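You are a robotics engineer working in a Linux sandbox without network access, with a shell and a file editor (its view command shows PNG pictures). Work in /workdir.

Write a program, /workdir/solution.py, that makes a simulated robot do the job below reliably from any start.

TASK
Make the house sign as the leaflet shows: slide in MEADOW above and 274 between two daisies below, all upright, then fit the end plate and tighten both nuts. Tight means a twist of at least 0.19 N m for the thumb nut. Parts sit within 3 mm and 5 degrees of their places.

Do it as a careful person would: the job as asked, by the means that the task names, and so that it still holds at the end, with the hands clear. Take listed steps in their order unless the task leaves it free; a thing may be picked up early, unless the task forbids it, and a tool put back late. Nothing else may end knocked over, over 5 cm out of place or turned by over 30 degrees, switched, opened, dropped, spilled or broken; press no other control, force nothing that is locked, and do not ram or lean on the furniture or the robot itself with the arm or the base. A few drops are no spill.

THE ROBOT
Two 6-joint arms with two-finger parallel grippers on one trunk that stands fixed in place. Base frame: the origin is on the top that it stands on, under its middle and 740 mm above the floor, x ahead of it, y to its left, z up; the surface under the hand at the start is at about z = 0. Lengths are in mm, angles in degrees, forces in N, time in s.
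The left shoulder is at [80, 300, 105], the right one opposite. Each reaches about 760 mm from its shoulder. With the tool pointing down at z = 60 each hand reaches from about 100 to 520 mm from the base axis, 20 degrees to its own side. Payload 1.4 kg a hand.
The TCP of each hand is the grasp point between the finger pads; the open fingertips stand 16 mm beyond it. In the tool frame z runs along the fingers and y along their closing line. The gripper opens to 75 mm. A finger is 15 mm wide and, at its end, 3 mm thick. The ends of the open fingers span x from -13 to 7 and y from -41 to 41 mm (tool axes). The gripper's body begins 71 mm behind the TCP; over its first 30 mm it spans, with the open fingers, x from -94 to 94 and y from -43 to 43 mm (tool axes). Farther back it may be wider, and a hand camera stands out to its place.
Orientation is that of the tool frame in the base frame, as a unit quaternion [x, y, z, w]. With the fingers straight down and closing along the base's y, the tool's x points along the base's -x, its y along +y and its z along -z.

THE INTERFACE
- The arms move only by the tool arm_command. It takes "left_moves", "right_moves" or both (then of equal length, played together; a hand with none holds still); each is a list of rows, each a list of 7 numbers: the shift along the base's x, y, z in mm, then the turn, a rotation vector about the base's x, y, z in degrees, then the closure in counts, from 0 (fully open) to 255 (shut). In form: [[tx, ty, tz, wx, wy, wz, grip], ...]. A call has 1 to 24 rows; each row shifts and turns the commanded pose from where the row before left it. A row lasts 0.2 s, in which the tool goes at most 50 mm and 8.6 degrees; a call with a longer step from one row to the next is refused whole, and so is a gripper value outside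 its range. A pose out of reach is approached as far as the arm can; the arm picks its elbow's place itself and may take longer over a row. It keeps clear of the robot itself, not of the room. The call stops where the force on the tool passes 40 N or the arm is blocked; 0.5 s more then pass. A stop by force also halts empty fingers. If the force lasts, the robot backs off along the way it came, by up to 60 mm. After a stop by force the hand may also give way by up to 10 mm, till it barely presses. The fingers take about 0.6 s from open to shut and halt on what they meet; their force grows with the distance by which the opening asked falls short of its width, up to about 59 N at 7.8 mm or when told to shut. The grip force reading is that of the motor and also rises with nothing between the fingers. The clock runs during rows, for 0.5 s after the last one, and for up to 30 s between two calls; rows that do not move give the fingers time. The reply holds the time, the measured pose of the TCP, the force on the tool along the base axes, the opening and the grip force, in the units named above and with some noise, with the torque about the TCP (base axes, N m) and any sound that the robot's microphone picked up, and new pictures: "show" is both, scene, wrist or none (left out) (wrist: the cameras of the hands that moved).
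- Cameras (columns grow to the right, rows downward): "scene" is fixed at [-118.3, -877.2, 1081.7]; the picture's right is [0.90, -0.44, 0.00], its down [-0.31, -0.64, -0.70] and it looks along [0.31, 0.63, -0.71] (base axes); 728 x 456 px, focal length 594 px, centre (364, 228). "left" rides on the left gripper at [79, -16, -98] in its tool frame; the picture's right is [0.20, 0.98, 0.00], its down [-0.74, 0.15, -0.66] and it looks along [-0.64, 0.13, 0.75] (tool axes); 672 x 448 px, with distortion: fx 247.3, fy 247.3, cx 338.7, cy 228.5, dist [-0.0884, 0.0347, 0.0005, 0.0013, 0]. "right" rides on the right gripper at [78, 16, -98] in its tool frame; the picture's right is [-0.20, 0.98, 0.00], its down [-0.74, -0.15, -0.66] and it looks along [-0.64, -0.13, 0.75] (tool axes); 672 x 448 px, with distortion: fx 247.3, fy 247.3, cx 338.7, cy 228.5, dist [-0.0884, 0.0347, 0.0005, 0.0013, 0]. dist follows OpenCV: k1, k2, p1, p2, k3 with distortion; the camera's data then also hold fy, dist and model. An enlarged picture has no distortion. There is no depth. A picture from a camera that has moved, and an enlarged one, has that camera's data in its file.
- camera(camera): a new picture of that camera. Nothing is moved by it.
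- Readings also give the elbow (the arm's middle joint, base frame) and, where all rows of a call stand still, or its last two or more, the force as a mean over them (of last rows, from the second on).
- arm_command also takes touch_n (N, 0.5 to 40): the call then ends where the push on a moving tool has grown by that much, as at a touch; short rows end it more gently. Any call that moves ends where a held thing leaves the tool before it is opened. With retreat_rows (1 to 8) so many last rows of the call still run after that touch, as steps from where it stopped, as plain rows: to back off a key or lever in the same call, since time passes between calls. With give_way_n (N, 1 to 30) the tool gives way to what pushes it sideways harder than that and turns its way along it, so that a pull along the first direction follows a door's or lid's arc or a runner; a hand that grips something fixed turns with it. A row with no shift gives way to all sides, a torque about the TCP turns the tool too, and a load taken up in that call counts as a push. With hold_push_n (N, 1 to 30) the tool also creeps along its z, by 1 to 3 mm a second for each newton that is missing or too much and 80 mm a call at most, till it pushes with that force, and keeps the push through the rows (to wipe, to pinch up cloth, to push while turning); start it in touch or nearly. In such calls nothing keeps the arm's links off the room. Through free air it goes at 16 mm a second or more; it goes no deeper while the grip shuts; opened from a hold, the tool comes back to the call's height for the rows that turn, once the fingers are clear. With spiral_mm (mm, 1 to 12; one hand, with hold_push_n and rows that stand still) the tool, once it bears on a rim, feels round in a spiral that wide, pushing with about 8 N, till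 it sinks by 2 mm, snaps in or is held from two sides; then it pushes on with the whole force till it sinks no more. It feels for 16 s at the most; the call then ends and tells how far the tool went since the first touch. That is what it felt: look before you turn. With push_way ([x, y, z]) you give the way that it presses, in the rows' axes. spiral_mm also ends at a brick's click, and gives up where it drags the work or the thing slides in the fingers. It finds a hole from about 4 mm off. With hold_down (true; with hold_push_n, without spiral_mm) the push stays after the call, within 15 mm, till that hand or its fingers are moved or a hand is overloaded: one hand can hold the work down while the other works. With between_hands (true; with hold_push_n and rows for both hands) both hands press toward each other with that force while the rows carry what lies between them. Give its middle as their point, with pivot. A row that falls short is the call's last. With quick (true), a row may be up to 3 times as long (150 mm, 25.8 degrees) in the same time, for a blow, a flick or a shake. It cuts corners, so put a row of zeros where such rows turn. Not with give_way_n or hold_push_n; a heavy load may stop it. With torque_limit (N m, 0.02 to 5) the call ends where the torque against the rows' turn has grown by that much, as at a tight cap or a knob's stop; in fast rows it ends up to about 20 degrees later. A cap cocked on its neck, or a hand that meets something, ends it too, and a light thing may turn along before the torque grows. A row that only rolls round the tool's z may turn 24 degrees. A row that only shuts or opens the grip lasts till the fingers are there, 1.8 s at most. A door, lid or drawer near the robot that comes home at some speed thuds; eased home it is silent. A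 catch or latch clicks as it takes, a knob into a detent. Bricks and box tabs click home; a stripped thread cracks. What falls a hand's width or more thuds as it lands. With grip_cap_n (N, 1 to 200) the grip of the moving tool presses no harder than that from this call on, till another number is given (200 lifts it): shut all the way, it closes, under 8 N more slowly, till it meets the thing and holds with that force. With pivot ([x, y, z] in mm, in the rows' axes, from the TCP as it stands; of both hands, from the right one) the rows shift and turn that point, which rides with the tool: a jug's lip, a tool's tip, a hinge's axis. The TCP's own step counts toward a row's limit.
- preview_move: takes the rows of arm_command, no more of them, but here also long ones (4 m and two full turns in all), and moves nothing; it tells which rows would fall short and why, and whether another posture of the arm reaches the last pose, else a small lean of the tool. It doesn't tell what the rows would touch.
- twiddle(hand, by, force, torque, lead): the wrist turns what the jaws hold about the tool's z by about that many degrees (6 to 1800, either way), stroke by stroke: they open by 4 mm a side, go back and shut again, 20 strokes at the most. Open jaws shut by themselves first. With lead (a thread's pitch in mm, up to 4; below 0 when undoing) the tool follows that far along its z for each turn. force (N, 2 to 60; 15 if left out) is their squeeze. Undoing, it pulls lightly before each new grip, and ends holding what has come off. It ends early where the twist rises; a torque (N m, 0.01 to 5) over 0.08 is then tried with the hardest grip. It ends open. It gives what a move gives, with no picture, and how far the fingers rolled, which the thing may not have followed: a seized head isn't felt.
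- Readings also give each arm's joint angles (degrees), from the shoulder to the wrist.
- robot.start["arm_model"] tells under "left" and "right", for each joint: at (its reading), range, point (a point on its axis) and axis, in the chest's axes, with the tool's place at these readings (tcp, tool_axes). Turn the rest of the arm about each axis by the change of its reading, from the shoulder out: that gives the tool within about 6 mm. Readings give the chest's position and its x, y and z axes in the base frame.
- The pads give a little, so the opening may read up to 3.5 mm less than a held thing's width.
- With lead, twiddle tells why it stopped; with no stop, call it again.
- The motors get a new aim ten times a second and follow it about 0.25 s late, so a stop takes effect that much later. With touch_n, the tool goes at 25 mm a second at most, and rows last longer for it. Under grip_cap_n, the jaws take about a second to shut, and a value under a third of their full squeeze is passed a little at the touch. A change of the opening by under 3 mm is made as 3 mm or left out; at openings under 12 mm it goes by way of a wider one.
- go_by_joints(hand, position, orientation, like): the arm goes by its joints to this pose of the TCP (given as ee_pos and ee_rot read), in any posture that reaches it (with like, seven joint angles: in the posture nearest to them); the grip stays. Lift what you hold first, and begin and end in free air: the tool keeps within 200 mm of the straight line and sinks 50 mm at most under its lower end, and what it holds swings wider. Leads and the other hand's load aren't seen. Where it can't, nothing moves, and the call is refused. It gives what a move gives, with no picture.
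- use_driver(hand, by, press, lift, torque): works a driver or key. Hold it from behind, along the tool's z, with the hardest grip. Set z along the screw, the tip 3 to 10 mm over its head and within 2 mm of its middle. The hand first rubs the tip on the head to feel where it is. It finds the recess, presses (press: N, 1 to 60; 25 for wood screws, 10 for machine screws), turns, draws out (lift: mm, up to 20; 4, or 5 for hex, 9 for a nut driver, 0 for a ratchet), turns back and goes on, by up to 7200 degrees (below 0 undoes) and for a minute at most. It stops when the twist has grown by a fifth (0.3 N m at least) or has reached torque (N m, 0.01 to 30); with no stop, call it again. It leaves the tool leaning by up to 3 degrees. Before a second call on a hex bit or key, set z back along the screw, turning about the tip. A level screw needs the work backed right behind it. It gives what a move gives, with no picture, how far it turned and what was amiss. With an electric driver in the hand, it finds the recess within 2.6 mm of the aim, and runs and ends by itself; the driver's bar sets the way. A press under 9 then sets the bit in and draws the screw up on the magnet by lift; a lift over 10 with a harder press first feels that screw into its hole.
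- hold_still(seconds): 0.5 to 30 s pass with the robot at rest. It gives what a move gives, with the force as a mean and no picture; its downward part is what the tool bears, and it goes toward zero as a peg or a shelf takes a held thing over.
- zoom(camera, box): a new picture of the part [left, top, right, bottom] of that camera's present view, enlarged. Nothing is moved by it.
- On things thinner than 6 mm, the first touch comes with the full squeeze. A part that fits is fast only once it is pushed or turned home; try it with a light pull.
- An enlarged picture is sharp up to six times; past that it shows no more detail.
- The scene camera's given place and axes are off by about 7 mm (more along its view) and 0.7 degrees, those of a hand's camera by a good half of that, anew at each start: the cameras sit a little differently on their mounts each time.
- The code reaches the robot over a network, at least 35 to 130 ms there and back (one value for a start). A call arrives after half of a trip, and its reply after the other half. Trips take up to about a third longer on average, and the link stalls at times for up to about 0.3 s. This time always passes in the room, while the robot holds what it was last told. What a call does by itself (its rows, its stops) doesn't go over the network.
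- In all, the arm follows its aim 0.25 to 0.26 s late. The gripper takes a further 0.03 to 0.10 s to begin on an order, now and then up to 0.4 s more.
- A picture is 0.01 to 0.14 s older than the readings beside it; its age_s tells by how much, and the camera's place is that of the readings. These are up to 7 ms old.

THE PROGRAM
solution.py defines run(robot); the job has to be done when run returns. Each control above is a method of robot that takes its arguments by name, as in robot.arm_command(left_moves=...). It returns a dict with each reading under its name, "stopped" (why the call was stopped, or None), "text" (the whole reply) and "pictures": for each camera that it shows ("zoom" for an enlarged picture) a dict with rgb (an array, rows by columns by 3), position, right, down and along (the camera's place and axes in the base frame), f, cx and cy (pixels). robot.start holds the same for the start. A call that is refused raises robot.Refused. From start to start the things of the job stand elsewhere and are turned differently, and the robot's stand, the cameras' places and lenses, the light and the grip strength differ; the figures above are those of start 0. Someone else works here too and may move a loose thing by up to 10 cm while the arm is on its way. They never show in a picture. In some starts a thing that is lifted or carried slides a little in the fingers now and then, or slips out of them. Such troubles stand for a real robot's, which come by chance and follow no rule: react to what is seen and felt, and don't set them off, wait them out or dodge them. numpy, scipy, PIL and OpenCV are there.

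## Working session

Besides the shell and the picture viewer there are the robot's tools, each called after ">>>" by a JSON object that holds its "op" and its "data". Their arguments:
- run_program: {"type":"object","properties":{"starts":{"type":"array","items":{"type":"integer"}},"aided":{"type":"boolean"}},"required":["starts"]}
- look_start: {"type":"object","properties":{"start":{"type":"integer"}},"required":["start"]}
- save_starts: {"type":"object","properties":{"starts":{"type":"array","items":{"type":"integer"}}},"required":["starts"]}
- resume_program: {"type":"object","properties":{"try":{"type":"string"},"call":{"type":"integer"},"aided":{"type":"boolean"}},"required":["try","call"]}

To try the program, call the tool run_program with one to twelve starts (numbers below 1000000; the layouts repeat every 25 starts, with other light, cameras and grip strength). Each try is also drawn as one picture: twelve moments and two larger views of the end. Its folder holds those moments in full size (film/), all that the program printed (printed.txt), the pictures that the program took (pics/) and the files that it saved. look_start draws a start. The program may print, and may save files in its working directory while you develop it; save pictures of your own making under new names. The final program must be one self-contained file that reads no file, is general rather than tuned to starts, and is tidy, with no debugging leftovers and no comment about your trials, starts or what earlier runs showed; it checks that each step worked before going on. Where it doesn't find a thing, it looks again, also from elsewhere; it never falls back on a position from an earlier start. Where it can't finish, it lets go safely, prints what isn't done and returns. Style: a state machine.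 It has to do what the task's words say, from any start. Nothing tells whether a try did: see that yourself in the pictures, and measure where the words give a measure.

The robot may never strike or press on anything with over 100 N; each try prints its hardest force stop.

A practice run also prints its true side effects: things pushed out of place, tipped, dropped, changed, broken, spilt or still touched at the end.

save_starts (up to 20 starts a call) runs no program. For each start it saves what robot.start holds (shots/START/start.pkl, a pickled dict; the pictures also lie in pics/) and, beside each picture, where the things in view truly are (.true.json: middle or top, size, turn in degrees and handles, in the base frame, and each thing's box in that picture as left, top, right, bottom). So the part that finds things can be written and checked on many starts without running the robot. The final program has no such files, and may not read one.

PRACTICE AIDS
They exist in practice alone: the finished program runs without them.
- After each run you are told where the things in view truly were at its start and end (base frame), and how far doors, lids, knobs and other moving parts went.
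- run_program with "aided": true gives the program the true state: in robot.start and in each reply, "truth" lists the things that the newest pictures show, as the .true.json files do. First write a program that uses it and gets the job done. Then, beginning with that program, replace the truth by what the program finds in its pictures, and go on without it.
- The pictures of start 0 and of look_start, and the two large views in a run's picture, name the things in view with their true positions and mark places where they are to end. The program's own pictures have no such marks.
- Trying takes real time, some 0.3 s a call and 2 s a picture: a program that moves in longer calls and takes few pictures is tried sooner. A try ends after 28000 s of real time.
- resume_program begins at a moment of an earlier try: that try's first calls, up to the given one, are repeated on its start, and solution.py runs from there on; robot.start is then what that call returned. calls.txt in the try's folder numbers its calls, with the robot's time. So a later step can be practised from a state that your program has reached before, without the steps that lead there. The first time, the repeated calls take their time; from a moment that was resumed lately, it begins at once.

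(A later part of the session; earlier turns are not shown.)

View /workdir/tmp/m0.png

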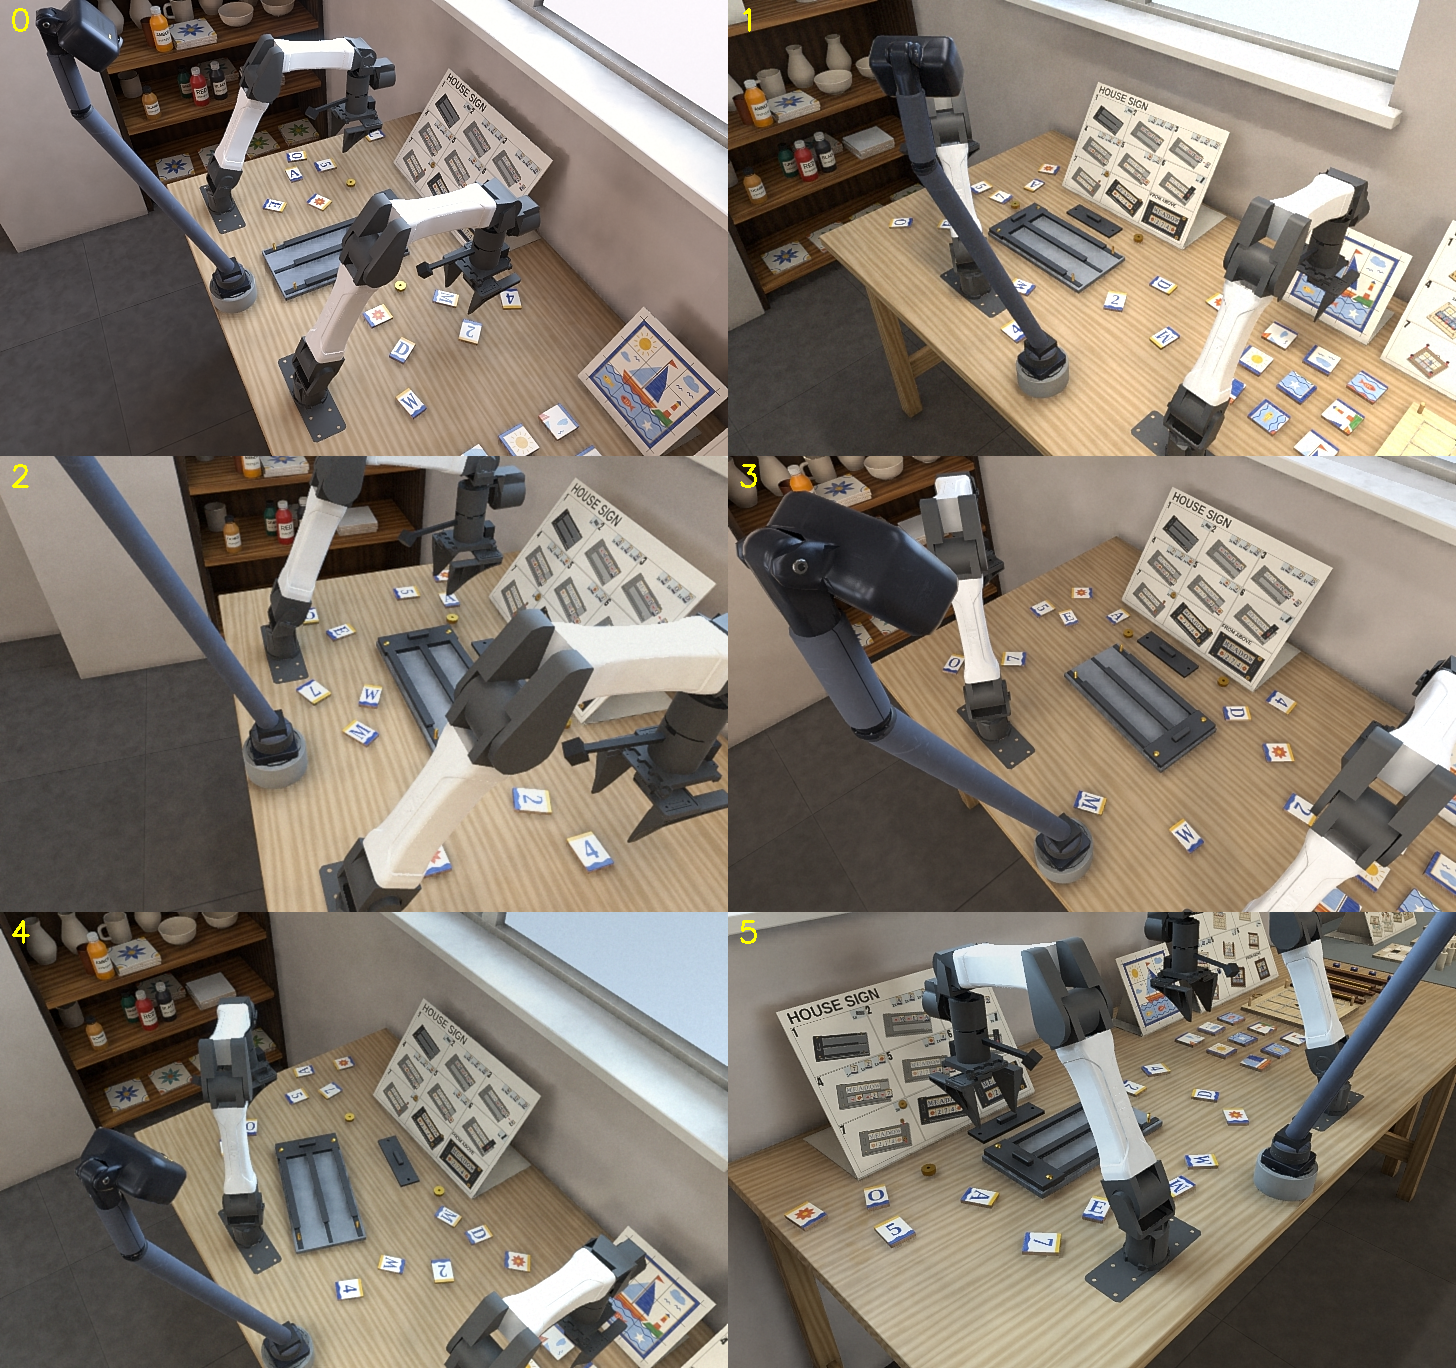

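View /workdir/tmp/m1.png

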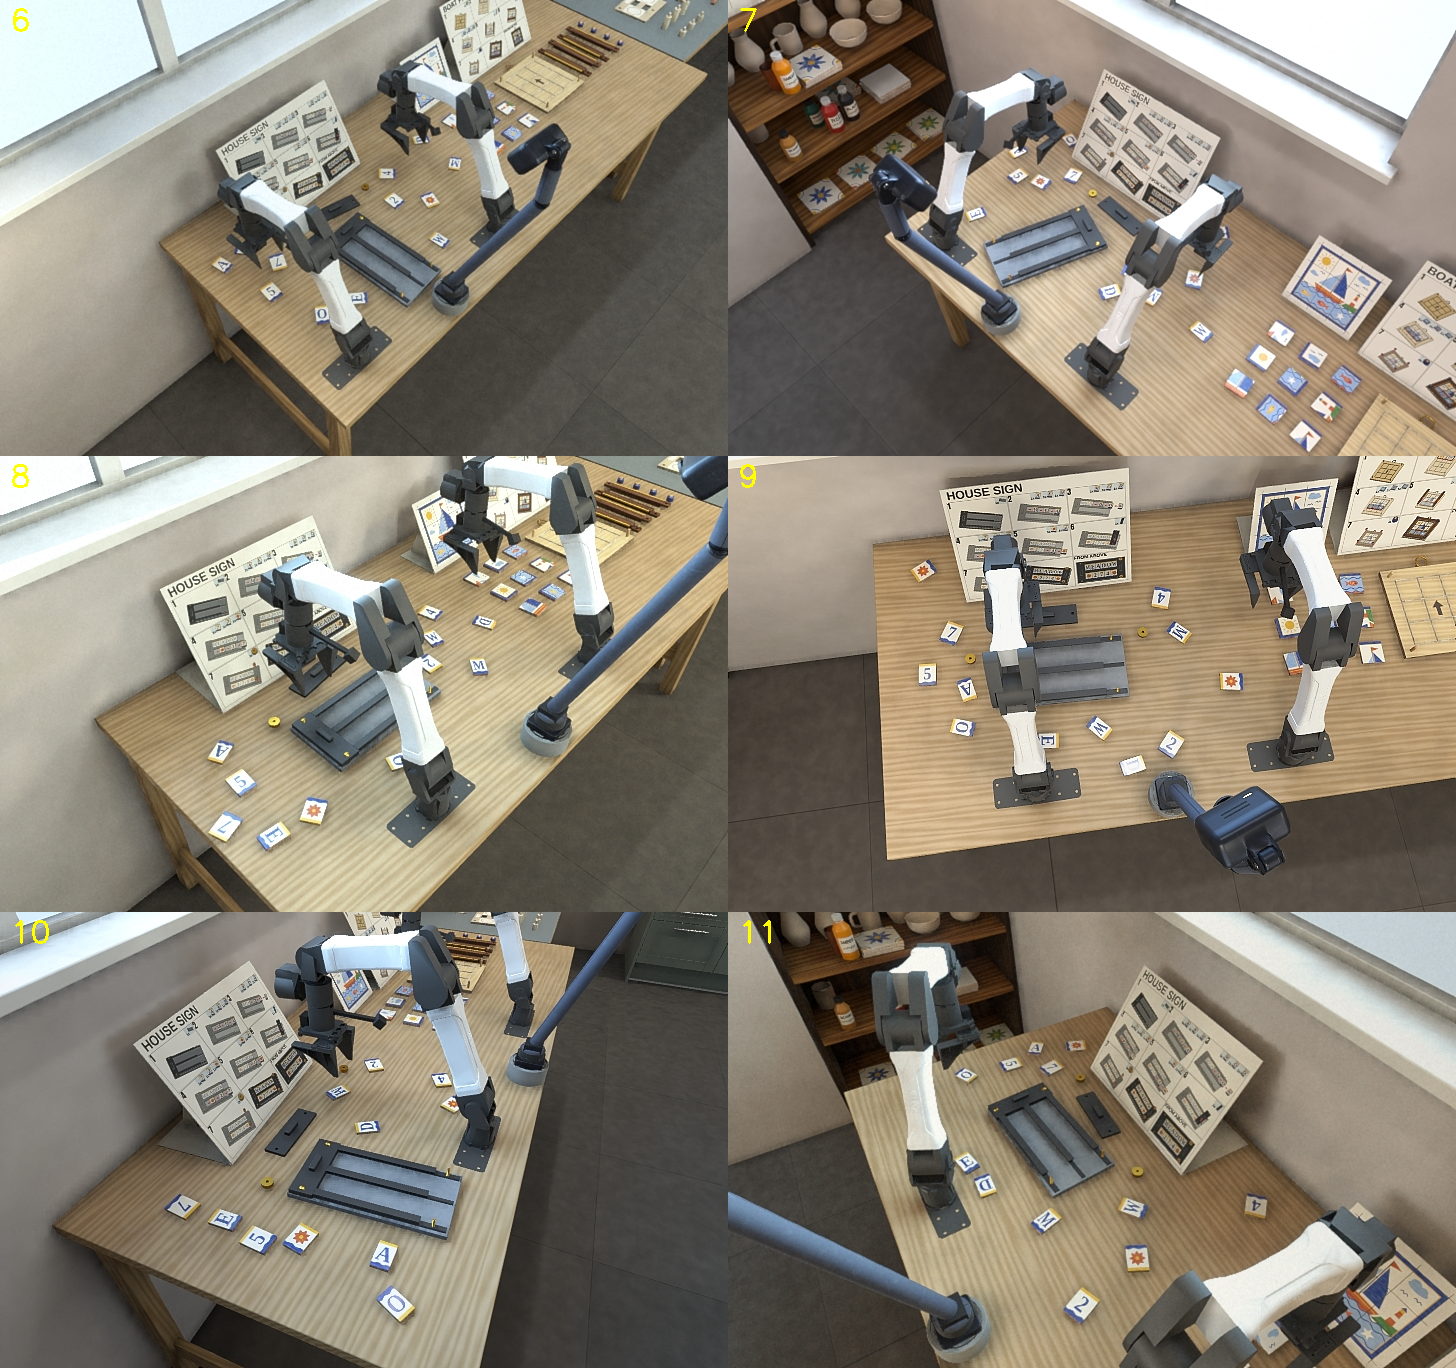

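View /workdir/tmp/m2.png

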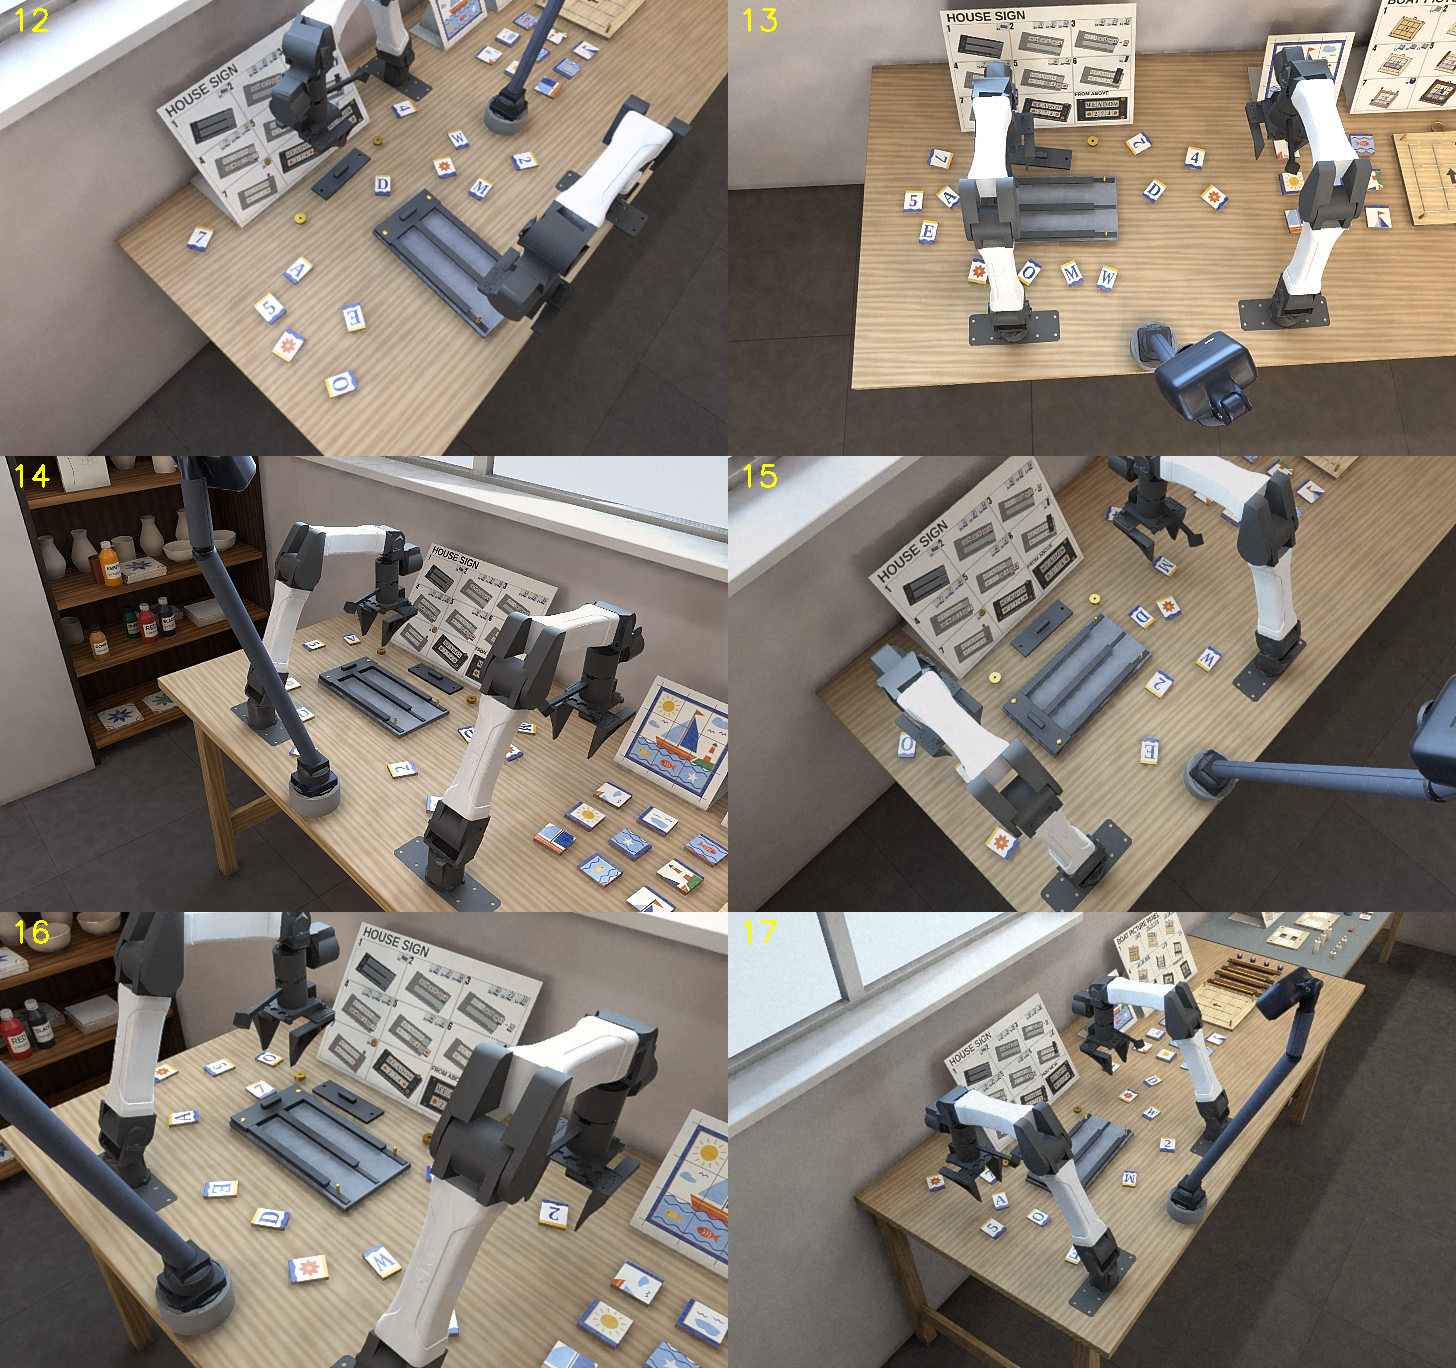

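View /workdir/tmp/m3.png

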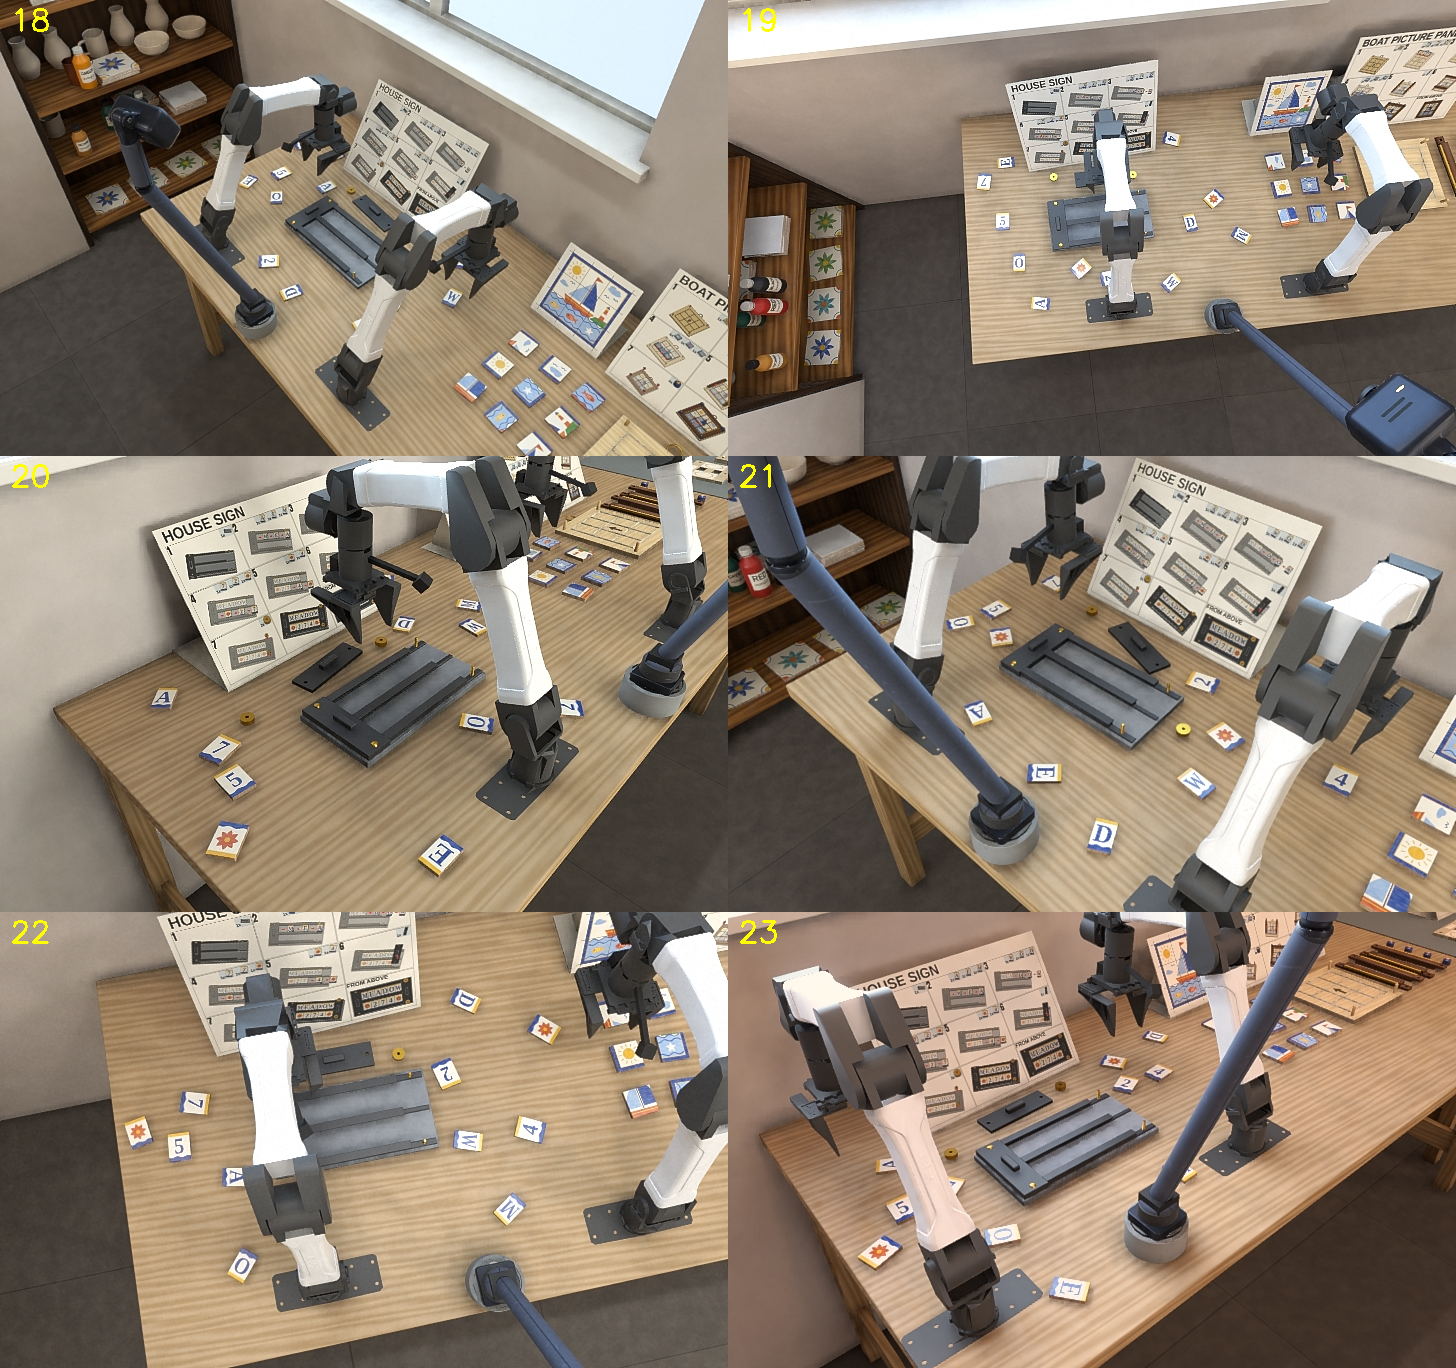

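```bash
cd /workdir; python3 -c "
import json,glob
for s in range(25):
    th={}
    for c in ('scene','left','right'):
        t=json.load(open(f'shots/{s}/pics/000_{c}.true.json'))
        for x in t['things']: th[(x['name'],tuple(x['centre']))]=x
    print(s, '; '.join(f\"{x['name'].replace(' tile','').replace('letter ','').replace('number ','')} {x['centre'][0]:.0f},{x['centre'][1]:.0f},{x['yaw']:.0f}\" for x in th.values()))
"
```

```text
0 slate sign frame 258,13,-180; m 425,-220,-133; e 183,236,-132; a 275,332,-2; d 271,-296,-57; o 311,402,-103; w 227,-409,10; daisy 293,198,-149; two 425,-320,136; seven 557,396,90; four 556,-284,155; daisy 264,-195,-87; end plate 463,84,1; thumb nut 399,227,91; thumb nut 348,-146,-90; five 369,330,-94
1 slate sign frame 285,283,-88; m 242,-103,83; e 156,544,36; a 431,530,101; d 363,3,-175; o 73,641,49; w 134,228,17; daisy 518,566,26; two 249,45,-59; seven 328,551,10; four 40,131,0; daisy 405,-126,-5; end plate 430,292,-180; thumb nut 329,489,-76; thumb nut 451,157,-124; cloud picture 412,-267,-177
2 slate sign frame 329,104,-89; m 150,28,35; e 187,323,-75; a 453,377,-3; d 581,-130,-125; o 134,400,176; w 192,114,-27; daisy 482,476,-97; two 364,-182,-112; seven 93,154,-153; four 400,-284,2; daisy 182,-230,1; end plate 461,135,0; thumb nut 429,299,-84; thumb nut 497,-47,-89; five 369,430,-94
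3 slate sign frame 332,151,86; m 97,41,-150; e 396,458,-18; a 494,379,-94; d 471,-13,-131; o 96,514,-57; w 183,-121,-6; daisy 486,509,49; two 381,-231,-172; seven 208,435,47; four 568,-60,-175; daisy 453,-130,-132; end plate 492,207,-1; thumb nut 467,314,-88; thumb nut 517,61,-92; sun picture 368,-367,2
4 slate sign frame 254,320,-109; m 468,90,-159; e 133,567,162; a 436,707,75; d 496,13,-100; o 211,596,-30; w 287,59,43; daisy 549,674,78; two 370,-15,151; seven 457,599,97; four 177,59,-115; daisy 522,-87,-134; end plate 470,293,-13; thumb nut 445,480,46; thumb nut 494,158,158; sun picture 368,-267,2
5 slate sign frame 343,158,-90; m 121,140,-7; e 180,276,-156; a 340,388,118; d 270,-158,-63; o 463,505,-114; w 136,50,137; daisy 502,607,-83; two 404,-72,96; seven 185,393,131; four 420,-178,153; daisy 176,-127,-135; end plate 490,202,0; thumb nut 462,404,130; thumb nut 465,0,76; sun picture 368,-367,2
6 slate sign frame 232,33,-176; m 323,-414,32; e 183,177,-40; a 540,369,-80; d 477,-420,-33; o 215,280,-126; w 154,-138,-86; daisy 540,286,126; two 354,-157,-91; seven 434,251,65; four 450,-225,-47; daisy 277,-237,69; end plate 460,-1,-13; thumb nut 440,145,-57; thumb nut 457,-131,150; five 369,330,-94
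7 slate sign frame 241,78,158; m 322,-251,99; e 182,312,68; a 441,405,79; d 253,-158,-119; o 591,316,-18; w 325,-412,-4; daisy 400,261,8; two 346,-161,-159; seven 487,205,-75; four 616,-259,44; daisy 440,-302,-63; end plate 471,-8,-5; thumb nut 472,109,-36; thumb nut 472,-173,-116; five 369,330,-94
8 slate sign frame 324,210,-90; m 237,-81,-130; e 227,562,173; a 463,511,26; d 327,-224,107; o 177,263,-23; w 382,-83,-107; daisy 214,472,31; two 329,-4,85; seven 308,613,17; four 453,-158,-79; end plate 493,206,-172; thumb nut 444,381,-122; thumb nut 438,67,-99; sun picture 368,-367,2; cloud picture 462,-367,-177
9 slate sign frame 332,210,-92; m 392,-94,135; e 166,263,173; a 318,439,103; d 80,73,-170; o 226,456,-20; w 180,137,132; daisy 649,521,27; two 117,-25,-132; seven 468,464,-119; four 490,-67,70; daisy 249,-197,-9; end plate 482,227,-3; thumb nut 393,423,-126; thumb nut 403,-4,-131; sun picture 368,-367,2
10 slate sign frame 219,528,-176; m 425,267,151; e 451,716,-88; a 146,673,-179; d 306,364,-58; o 97,750,66; daisy 299,698,170; two 389,117,38; seven 545,721,85; four 199,113,31; daisy 143,202,-21; end plate 460,444,0; thumb nut 425,606,-49; thumb nut 455,169,-180; starfish picture 368,-261,-93; lighthouse picture 368,-355,-4
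11 slate sign frame 337,339,-86; m 229,131,-76; e 143,359,11; a 459,660,-39; d 155,278,176; o 247,648,-155; w 400,68,36; daisy 562,613,-112; two 205,-62,-68; seven 459,562,-81; four 627,-56,132; daisy 344,-33,152; end plate 477,347,-5; thumb nut 503,482,58; thumb nut 460,142,-113; sun picture 368,-267,2
12 slate sign frame 401,136,84; m 213,79,95; e 632,69,-33; a 633,-87,91; d 352,-97,130; o 742,140,-119; w 128,-47,152; daisy 757,14,-79; two 79,110,56; seven 722,-302,116; four 138,-210,65; daisy 218,-20,147; end plate 390,-192,-89; thumb nut 543,-172,-128; thumb nut 263,-190,142; leaflet 433,-348,179
13 slate sign frame 332,214,-92; m 175,168,-69; e 292,493,-100; a 375,447,-46; d 366,-36,-131; o 184,264,52; w 159,89,-112; daisy 192,376,76; two 492,-11,30; seven 476,470,163; four 446,-142,-107; daisy 342,-177,-46; end plate 470,233,-9; thumb nut 478,347,-93; thumb nut 501,102,-158; sun picture 368,-367,2
14 slate sign frame 341,202,-90; m 508,-109,-144; e 603,579,44; a 473,489,168; d 393,-48,159; o 147,260,179; w 67,138,-147; daisy 197,397,175; two 193,-44,66; four 177,-172,-138; daisy 413,-141,-8; end plate 507,179,0; thumb nut 491,376,35; thumb nut 500,45,-84; sun picture 368,-367,2; cloud picture 462,-367,-177
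15 slate sign frame 341,32,-89; m 397,-327,95; e 124,42,37; a 480,255,-48; d 347,-184,88; o 504,384,-137; w 167,-210,4; daisy 214,383,-79; two 208,-88,5; seven 642,318,-75; four 581,-359,118; daisy 318,-247,-111; end plate 495,-6,0; thumb nut 480,154,29; thumb nut 456,-142,-96; five 369,330,-94
16 slate sign frame 344,139,-91; m 444,-74,-140; e 153,165,-131; a 217,379,59; d 170,53,33; o 466,432,-170; w 232,-131,169; daisy 271,548,-87; two 497,-259,116; seven 380,349,-2; four 219,-254,-42; daisy 146,-65,-124; end plate 478,198,0; thumb nut 467,328,47; thumb nut 498,2,123; sun picture 368,-417,2
17 slate sign frame 331,-8,-88; m 175,-8,25; e 153,279,10; a 413,249,-127; d 338,-421,160; o 296,238,-91; w 262,-280,171; daisy 599,295,-124; two 155,-185,-156; seven 494,193,-97; four 487,-408,180; daisy 363,-312,-4; end plate 484,17,1; thumb nut 486,135,-130; thumb nut 454,-164,-154; five 369,330,-94
18 slate sign frame 333,82,-88; m 309,-172,117; e 268,461,109; a 439,288,-95; d 119,21,76; o 295,348,-37; w 429,-258,-73; daisy 508,504,-111; two 135,148,-126; seven 552,392,85; four 200,-180,79; daisy 542,-189,-56; end plate 479,110,-3; thumb nut 484,224,137; thumb nut 398,-114,-85; five 369,430,-94
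19 slate sign frame 337,324,-89; m 233,-109,141; e 566,607,0; a 101,534,-11; d 293,42,-84; o 232,589,85; w 115,133,-145; daisy 191,401,-144; two 152,317,-176; seven 509,681,79; four 583,53,158; daisy 362,-46,34; end plate 479,310,1; thumb nut 495,455,13; thumb nut 472,200,-6; sun picture 368,-267,2
20 slate sign frame 324,310,-90; m 421,-42,-64; e 64,517,0; a 620,601,-136; d 473,119,25; o 181,269,-63; w 360,26,82; daisy 288,700,33; two 92,128,-54; seven 442,606,-165; four 640,3,-48; end plate 481,331,8; thumb nut 467,533,-18; thumb nut 461,204,179; sun picture 368,-267,2; starfish picture 368,-361,-93
21 slate sign frame 328,125,-89; m 473,-185,58; e 120,37,-138; a 138,221,159; d 93,-111,-64; o 287,448,-119; w 267,-158,-7; daisy 312,350,145; two 473,-32,14; seven 526,403,178; four 428,-329,-84; daisy 384,-139,-13; end plate 476,125,161; thumb nut 500,270,-80; thumb nut 345,-77,177; five 369,430,-94
22 slate sign frame 347,198,-90; m 123,-64,32; a 289,431,169; d 548,-81,142; o 124,448,49; w 267,-18,160; daisy 413,603,-81; two 407,-8,101; seven 449,488,162; four 263,-142,-28; daisy 457,-221,135; end plate 480,204,-1; thumb nut 484,324,-60; thumb nut 464,76,37; sun picture 368,-367,2; cloud picture 462,-367,-177
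23 slate sign frame 274,-40,-90; e 7,169,128; a 436,244,-28; d 465,-456,113; o 161,186,156; w 88,-148,92; daisy 254,351,16; two 357,-262,-152; seven 315,197,-146; four 346,-349,-172; daisy 443,-302,121; end plate 431,-25,3; thumb nut 391,146,-74; thumb nut 439,-147,-49; five 319,280,-94; leaflet 581,-31,-87
24 slate sign frame 242,76,166; m 369,-119,-22; e 211,312,91; a 183,233,96; d 394,-251,83; o 464,311,-69; w 390,-335,84; daisy 171,389,155; two 253,-161,-33; seven 562,358,39; four 471,-292,150; daisy 521,-377,32; end plate 466,19,-5; thumb nut 466,135,-84; thumb nut 439,-181,-171; five 369,330,-94
```

>>> {"op": "look_start", "data": {"start": 12}}

```text
time_s: 0.0
left_ee_pos: [398.3, 296.2, 113.7]
left_ee_rot: [-0.001, 1.0, -0.003, -0.004]
left_wrist_force: [0.5, -0.3, -0.1]
left_moment: [0.02, 0.01, 0.0]
left_finger_gap: 74.9
left_grasp_force: 0.0
left_joint angles: [0.4, 25.2, 0.0, 76.3, 79.0, 89.7, 0.5]
left_elbow: [191.9, 298.9, 343.9]
right_ee_pos: [389.7, -220.3, 127.9]
right_ee_rot: [0.0, 1.0, 0.001, -0.008]
right_wrist_force: [0.1, 0.8, -0.1]
right_moment: [0.01, 0.0, 0.0]
right_finger_gap: 74.9
right_grasp_force: 0.1
right_joint angles: [11.9, 25.7, 0.0, 72.4, 82.7, 89.7, 11.9]
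right_elbow: [192.1, -272.0, 342.9]
chest position: [-0.0, 0.1, 104.9]
chest axes: [[1.0, 0.0, 0.0], [0.0, 1.0, 0.0], [0.0, 0.0, 1.0]]
pictures: runs/003_start12/pics/000_scene.png, runs/003_start12/pics/000_right.png, runs/003_start12/pics/000_left.png
```

View /workdir/runs/003_start12/pics/000_scene.png

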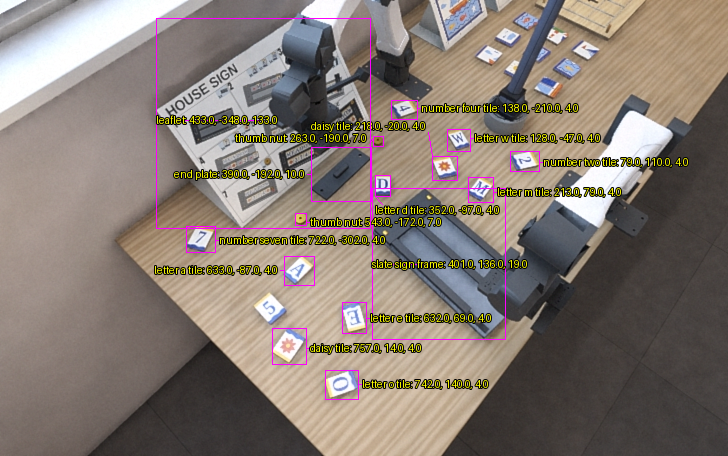

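```bash
cd /workdir; cat > solution.py <<'E'
import numpy as np, pickle
def run(robot):
    print(dir(robot))
    print(robot.start.keys())
    t=robot.start.get('truth')
    print(t)
    p=robot.start['pictures']['scene']
    def proj(P):
        d=np.array(P)-p['position']; z=d@p['along']
        return p['cx']+p['f']*(d@p['right'])/z, p['cy']+p['f']*(d@p['down'])/z
    # leaflet
    for box in ([935,0,1135,150],):
        pass
    for box in ([208,0,418,135],[210,20,310,80],[300,20,410,80],[300,70,410,130],[270,170,400,250],[330,170,400,250],[280,130,380,180]):
        r=robot.zoom(camera='scene',box=box)
        print(r['text'], r['pictures']['zoom']['rgb'].shape)
    r=robot.arm_command(left_moves=[[0,20,0,0,0,0,0]]*10,show='both')
    print(r['text'])
    for box in ([208,0,418,135],[210,20,310,80],[210,50,310,130],[220,160,400,260],[220,170,310,250]):
        r=robot.zoom(camera='scene',box=box)
E
```

```text
(no output)
```

>>> {"op": "run_program", "data": {"starts": [13], "aided": true}}

```text
start 13: the program ran to its end; ended at 4 s after 13 calls; force stops 0; side effects: none; picture: runs/004_start13/film.png
truly, at the start (base frame, mm): slate sign frame middle [332.0, 214.0, 19.0], turned -92.0 degrees; letter m tile middle [175.0, 168.0, 4.0], turned -69.0 degrees; letter e tile middle [292.0, 493.0, 4.0], turned -100.0 degrees; letter a tile middle [375.0, 447.0, 4.0], turned -46.0 degrees; letter d tile middle [366.0, -36.0, 4.0], turned -131.0 degrees; letter o tile middle [184.0, 264.0, 4.0], turned 52.0 degrees; letter w tile middle [159.0, 89.0, 4.0], turned -112.0 degrees; daisy tile middle [192.0, 376.0, 4.0], turned 76.0 degrees; number two tile middle [492.0, -11.0, 4.0], turned 30.0 degrees; number seven tile middle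 [476.0, 470.0, 4.0], turned 163.0 degrees; number four tile middle [446.0, -142.0, 4.0], turned -107.0 degrees; daisy tile middle [342.0, -177.0, 4.0], turned -46.0 degrees; end plate middle [470.0, 233.0, 10.0], turned -9.0 degrees; thumb nut middle [478.0, 347.0, 7.0], turned -93.0 degrees; thumb nut middle [501.0, 102.0, 7.0], turned -158.0 degrees; sun picture tile middle [368.0, -367.0, 5.0], turned 2.0 degrees
truly, at the end (base frame, mm): slate sign frame middle [332.0, 214.0, 19.0], turned -92.0 degrees; letter m tile middle [175.0, 168.0, 4.0], turned -69.0 degrees; letter e tile middle [292.0, 493.0, 4.0], turned -100.0 degrees; letter a tile middle [375.0, 447.0, 4.0], turned -46.0 degrees; letter d tile middle [366.0, -36.0, 4.0], turned -131.0 degrees; letter o tile middle [184.0, 264.0, 4.0], turned 52.0 degrees; letter w tile middle [159.0, 89.0, 4.0], turned -112.0 degrees; number two tile middle [492.0, -11.0, 4.0], turned 30.0 degrees; number seven tile middle [476.0, 470.0, 4.0], turned 163.0 degrees; number four tile middle [446.0, -142.0, 4.0], turned -107.0 degrees; daisy tile middle [342.0, -177.0, 4.0], turned -46.0 degrees; end plate middle [470.0, 233.0, 10.0], turned -9.0 degrees; thumb nut middle [478.0, 347.0, 7.0], turned -93.0 degrees; thumb nut middle [501.0, 102.0, 7.0], turned -158.0 degrees; number five tile middle [369.0, 530.0, 4.0], turned -94.0 degrees; sun picture tile middle [368.0, -367.0, 5.0], turned 2.0 degrees
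ntre': [159.0, 89.0, 4.0], 'size': [35.0, 55.0, 8.0], 'yaw': -112.0, 'tilt': 0, 'foot_top_z': [0.0, 8.0]}, {'name': 'daisy tile', 'centre': [192.0, 376.0, 4.0], 'size': [42.0, 55.0, 8.0], 'yaw': 76.0, 'tilt': 0, 'foot_top_z': [0.0, 8.0]}, {'name': 'number two tile', 'centre': [492.0, -11.0, 4.0], 'size': [42.0, 55.0, 8.0], 'yaw': 30.0, 'tilt': 0, 'foot_top_z': [0.0, 8.0]}, {'name': 'number seven tile', 'centre': [476.0, 470.0, 4.0], 'size': [42.0, 55.0, 8.0], 'yaw': 163.0, 'tilt': 0, 'foot_top_z': [0.0, 8.0]}, {'name': 'number four tile', 'centre': [446.0, -142.0, 4.0], 'size': [42.0, 55.0, 8.0], 'yaw': -107.0, 'tilt': 0, 'foot_top_z': [0.0, 8.0]}, {'name': 'daisy tile', 'centre': [342.0, -177.0, 4.0], 'size': [42.0, 55.0, 8.0], 'yaw': -46.0, 'tilt': 0, 'foot_top_z': [0.0, 8.0]}, {'name': 'end plate', 'centre': [470.0, 233.0, 10.0], 'size': [50.0, 156.0, 20.0], 'yaw': -9.0, 'tilt': 0, 'foot_top_z': [0.0, 20.0]}, {'name': 'thumb nut', 'centre': [478.0, 347.0, 7.0], 'size': [25.0, 25.0, 13.0], 'yaw': -93.0, 'tilt': 0, 'foot_top_z': [0.0, 13.0]}, {'name': 'thumb nut', 'centre': [501.0, 102.0, 7.0], 'size': [25.0, 25.0, 13.0], 'yaw': -158.0, 'tilt': 0, 'foot_top_z': [0.0, 13.0]}, {'name': 'sun picture tile', 'centre': [368.0, -367.0, 5.0], 'size': [55.0, 55.0, 9.0], 'yaw': 2.0, 'tilt': 0, 'foot_top_z': [0.0, 9.0]}]
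3.38 times; it has an f, cx and cy of its own (456, 728, 3)
7.28 times; it has an f, cx and cy of its own (456, 728, 3)
6.62 times; it has an f, cx and cy of its own (456, 728, 3)
6.62 times; it has an f, cx and cy of its own (456, 728, 3)
5.60 times; it has an f, cx and cy of its own (456, 728, 3)
5.70 times; it has an f, cx and cy of its own (456, 728, 3)
7.28 times; it has an f, cx and cy of its own (456, 728, 3)
time_s: 3.4
left_ee_pos: [394.9, 496.3, 116.8]
left_ee_rot: [-0.002, 1.0, -0.002, -0.007]
left_wrist_force: [1.1, 0.0, 0.6]
left_moment: [0.02, 0.02, 0.0]
left_finger_gap: 74.9
left_grasp_force: 0.1
left_joint angles: [-27.3, 37.7, 0.0, 56.3, 86.7, 90.2, -27.1]
left_elbow: [221.0, 383.1, 313.9]
right_ee_pos: [396.6, -295.9, 121.0]
right_ee_rot: [0.004, 1.0, 0.003, -0.016]
right_wrist_force: [-0.7, -0.6, 1.2]
right_moment: [0.0, 0.02, 0.0]
right_finger_gap: 74.9
right_grasp_force: 0.0
right_joint angles: [0.4, 26.3, 0.0, 73.4, 82.2, 89.7, 0.9]
right_elbow: [197.0, -298.9, 342.0]
left joints allow a turn about the tool's z of: [90.0, -150.0]
chest position: [0.0, -0.1, 105.0]
chest axes: [[1.0, 0.0, 0.0], [0.0, 1.0, 0.0], [0.0, 0.0, 1.0]]
```

```bash
cd /workdir; ls runs/004_start13 runs/004_start13/*; head -c 1500 runs/004_start13/printed.txt; cat runs/004_start13/calls.txt
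```

```text
runs/004_start13/calls.txt
runs/004_start13/film.png
runs/004_start13/printed.txt
runs/004_start13/solution.py

runs/004_start13:
calls.txt
film
film.png
pics
printed.txt
solution.py

runs/004_start13/film:
00_0s.png
01_0s.png
02_0s.png
03_3s.png
04_3s.png
05_3s.png
06_3s.png
07_3s.png
08_3s.png
09_4s.png
10_4s.png
11_4s.png

runs/004_start13/pics:
000_left.json
000_left.png
000_right.json
000_right.png
000_scene.json
000_scene.png
001_zoom.json
001_zoom.png
002_zoom.json
002_zoom.png
003_zoom.json
003_zoom.png
004_zoom.json
004_zoom.png
005_zoom.json
005_zoom.png
006_zoom.json
006_zoom.png
007_zoom.json
007_zoom.png
008_left.json
008_left.png
008_scene.json
008_scene.png
009_zoom.json
009_zoom.png
010_zoom.json
010_zoom.png
011_zoom.json
011_zoom.png
012_zoom.json
012_zoom.png
013_zoom.json
013_zoom.png
['Refused', '__class__', '__delattr__', '__dict__', '__dir__', '__doc__', '__eq__', '__firstlineno__', '__format__', '__ge__', '__getattr__', '__getattribute__', '__getstate__', '__gt__', '__hash__', '__init__', '__init_subclass__', '__le__', '__lt__', '__module__', '__ne__', '__new__', '__reduce__', '__reduce_ex__', '__repr__', '__setattr__', '__sizeof__', '__static_attributes__', '__str__', '__subclasshook__', '__weakref__', '_answer', '_n', 'start']
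dict_keys(['stopped', 'text', 'time_s', 'left_ee_pos', 'left_ee_rot', 'left_wrist_force', 'left_moment', 'left_finger_gap', 'left_grasp_force', 'left_joint angles', 'left_elbow', 'right_ee_pos', 'right_ee_rot', 'right_wrist_force', 'right_moment', 'right_finger_gap', 'right_grasp_force', 'right_joint angles', 'right_elbow', 'chest position', 'chest axes', 'truth', 'pictures', 'arm_model'])
[{'name': 'slate sign frame', 'centre': [332.0, 214.0, 19.0], 'size': [320.0, 160.0, 38.0], 'yaw': -92.0, 'tilt': 0, 'foot_top_z': [0.0, 38.0]}, {'name': 'letter m tile', 'centre': [175.0, 168.0, 4.0], 'size': [35.0, 55.0, 8.0], 'yaw': -69.0, 'tilt': 0, 'foot_top_z': [0.0, 8.0]}, {'name': 'letter e tile', 'centre': [292.0, 493.0, 4.0], 'size': [35.0, 55.0, 8.0], 'yaw': -100.0, 'tilt': 0, 'foot_top_z': [0.0, 8.0]}, {'name': 'letter a tile', 'centre': [375.0, 447.0, 4.0], 'size': [35.0, 55.0, 8.0], 'yaw': -46.0, 'tilt': 0, 'foot_top_z': [0.0, 8.0]}, {'name': 'letter d tile', 'centre': [366.0, -36.0, 4.0], 'size': [35.0, 55.0, 8.0], 'yaw': -131.1 0.1 s zoom
2 0.2 s zoom
3 0.3 s zoom
4 0.4 s zoom
5 0.5 s zoom
6 0.6 s zoom
7 0.7 s zoom
8 3.4 s arm_command
9 3.5 s zoom
10 3.6 s zoom
11 3.7 s zoom
12 3.8 s zoom
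13 3.9 s zoom
```

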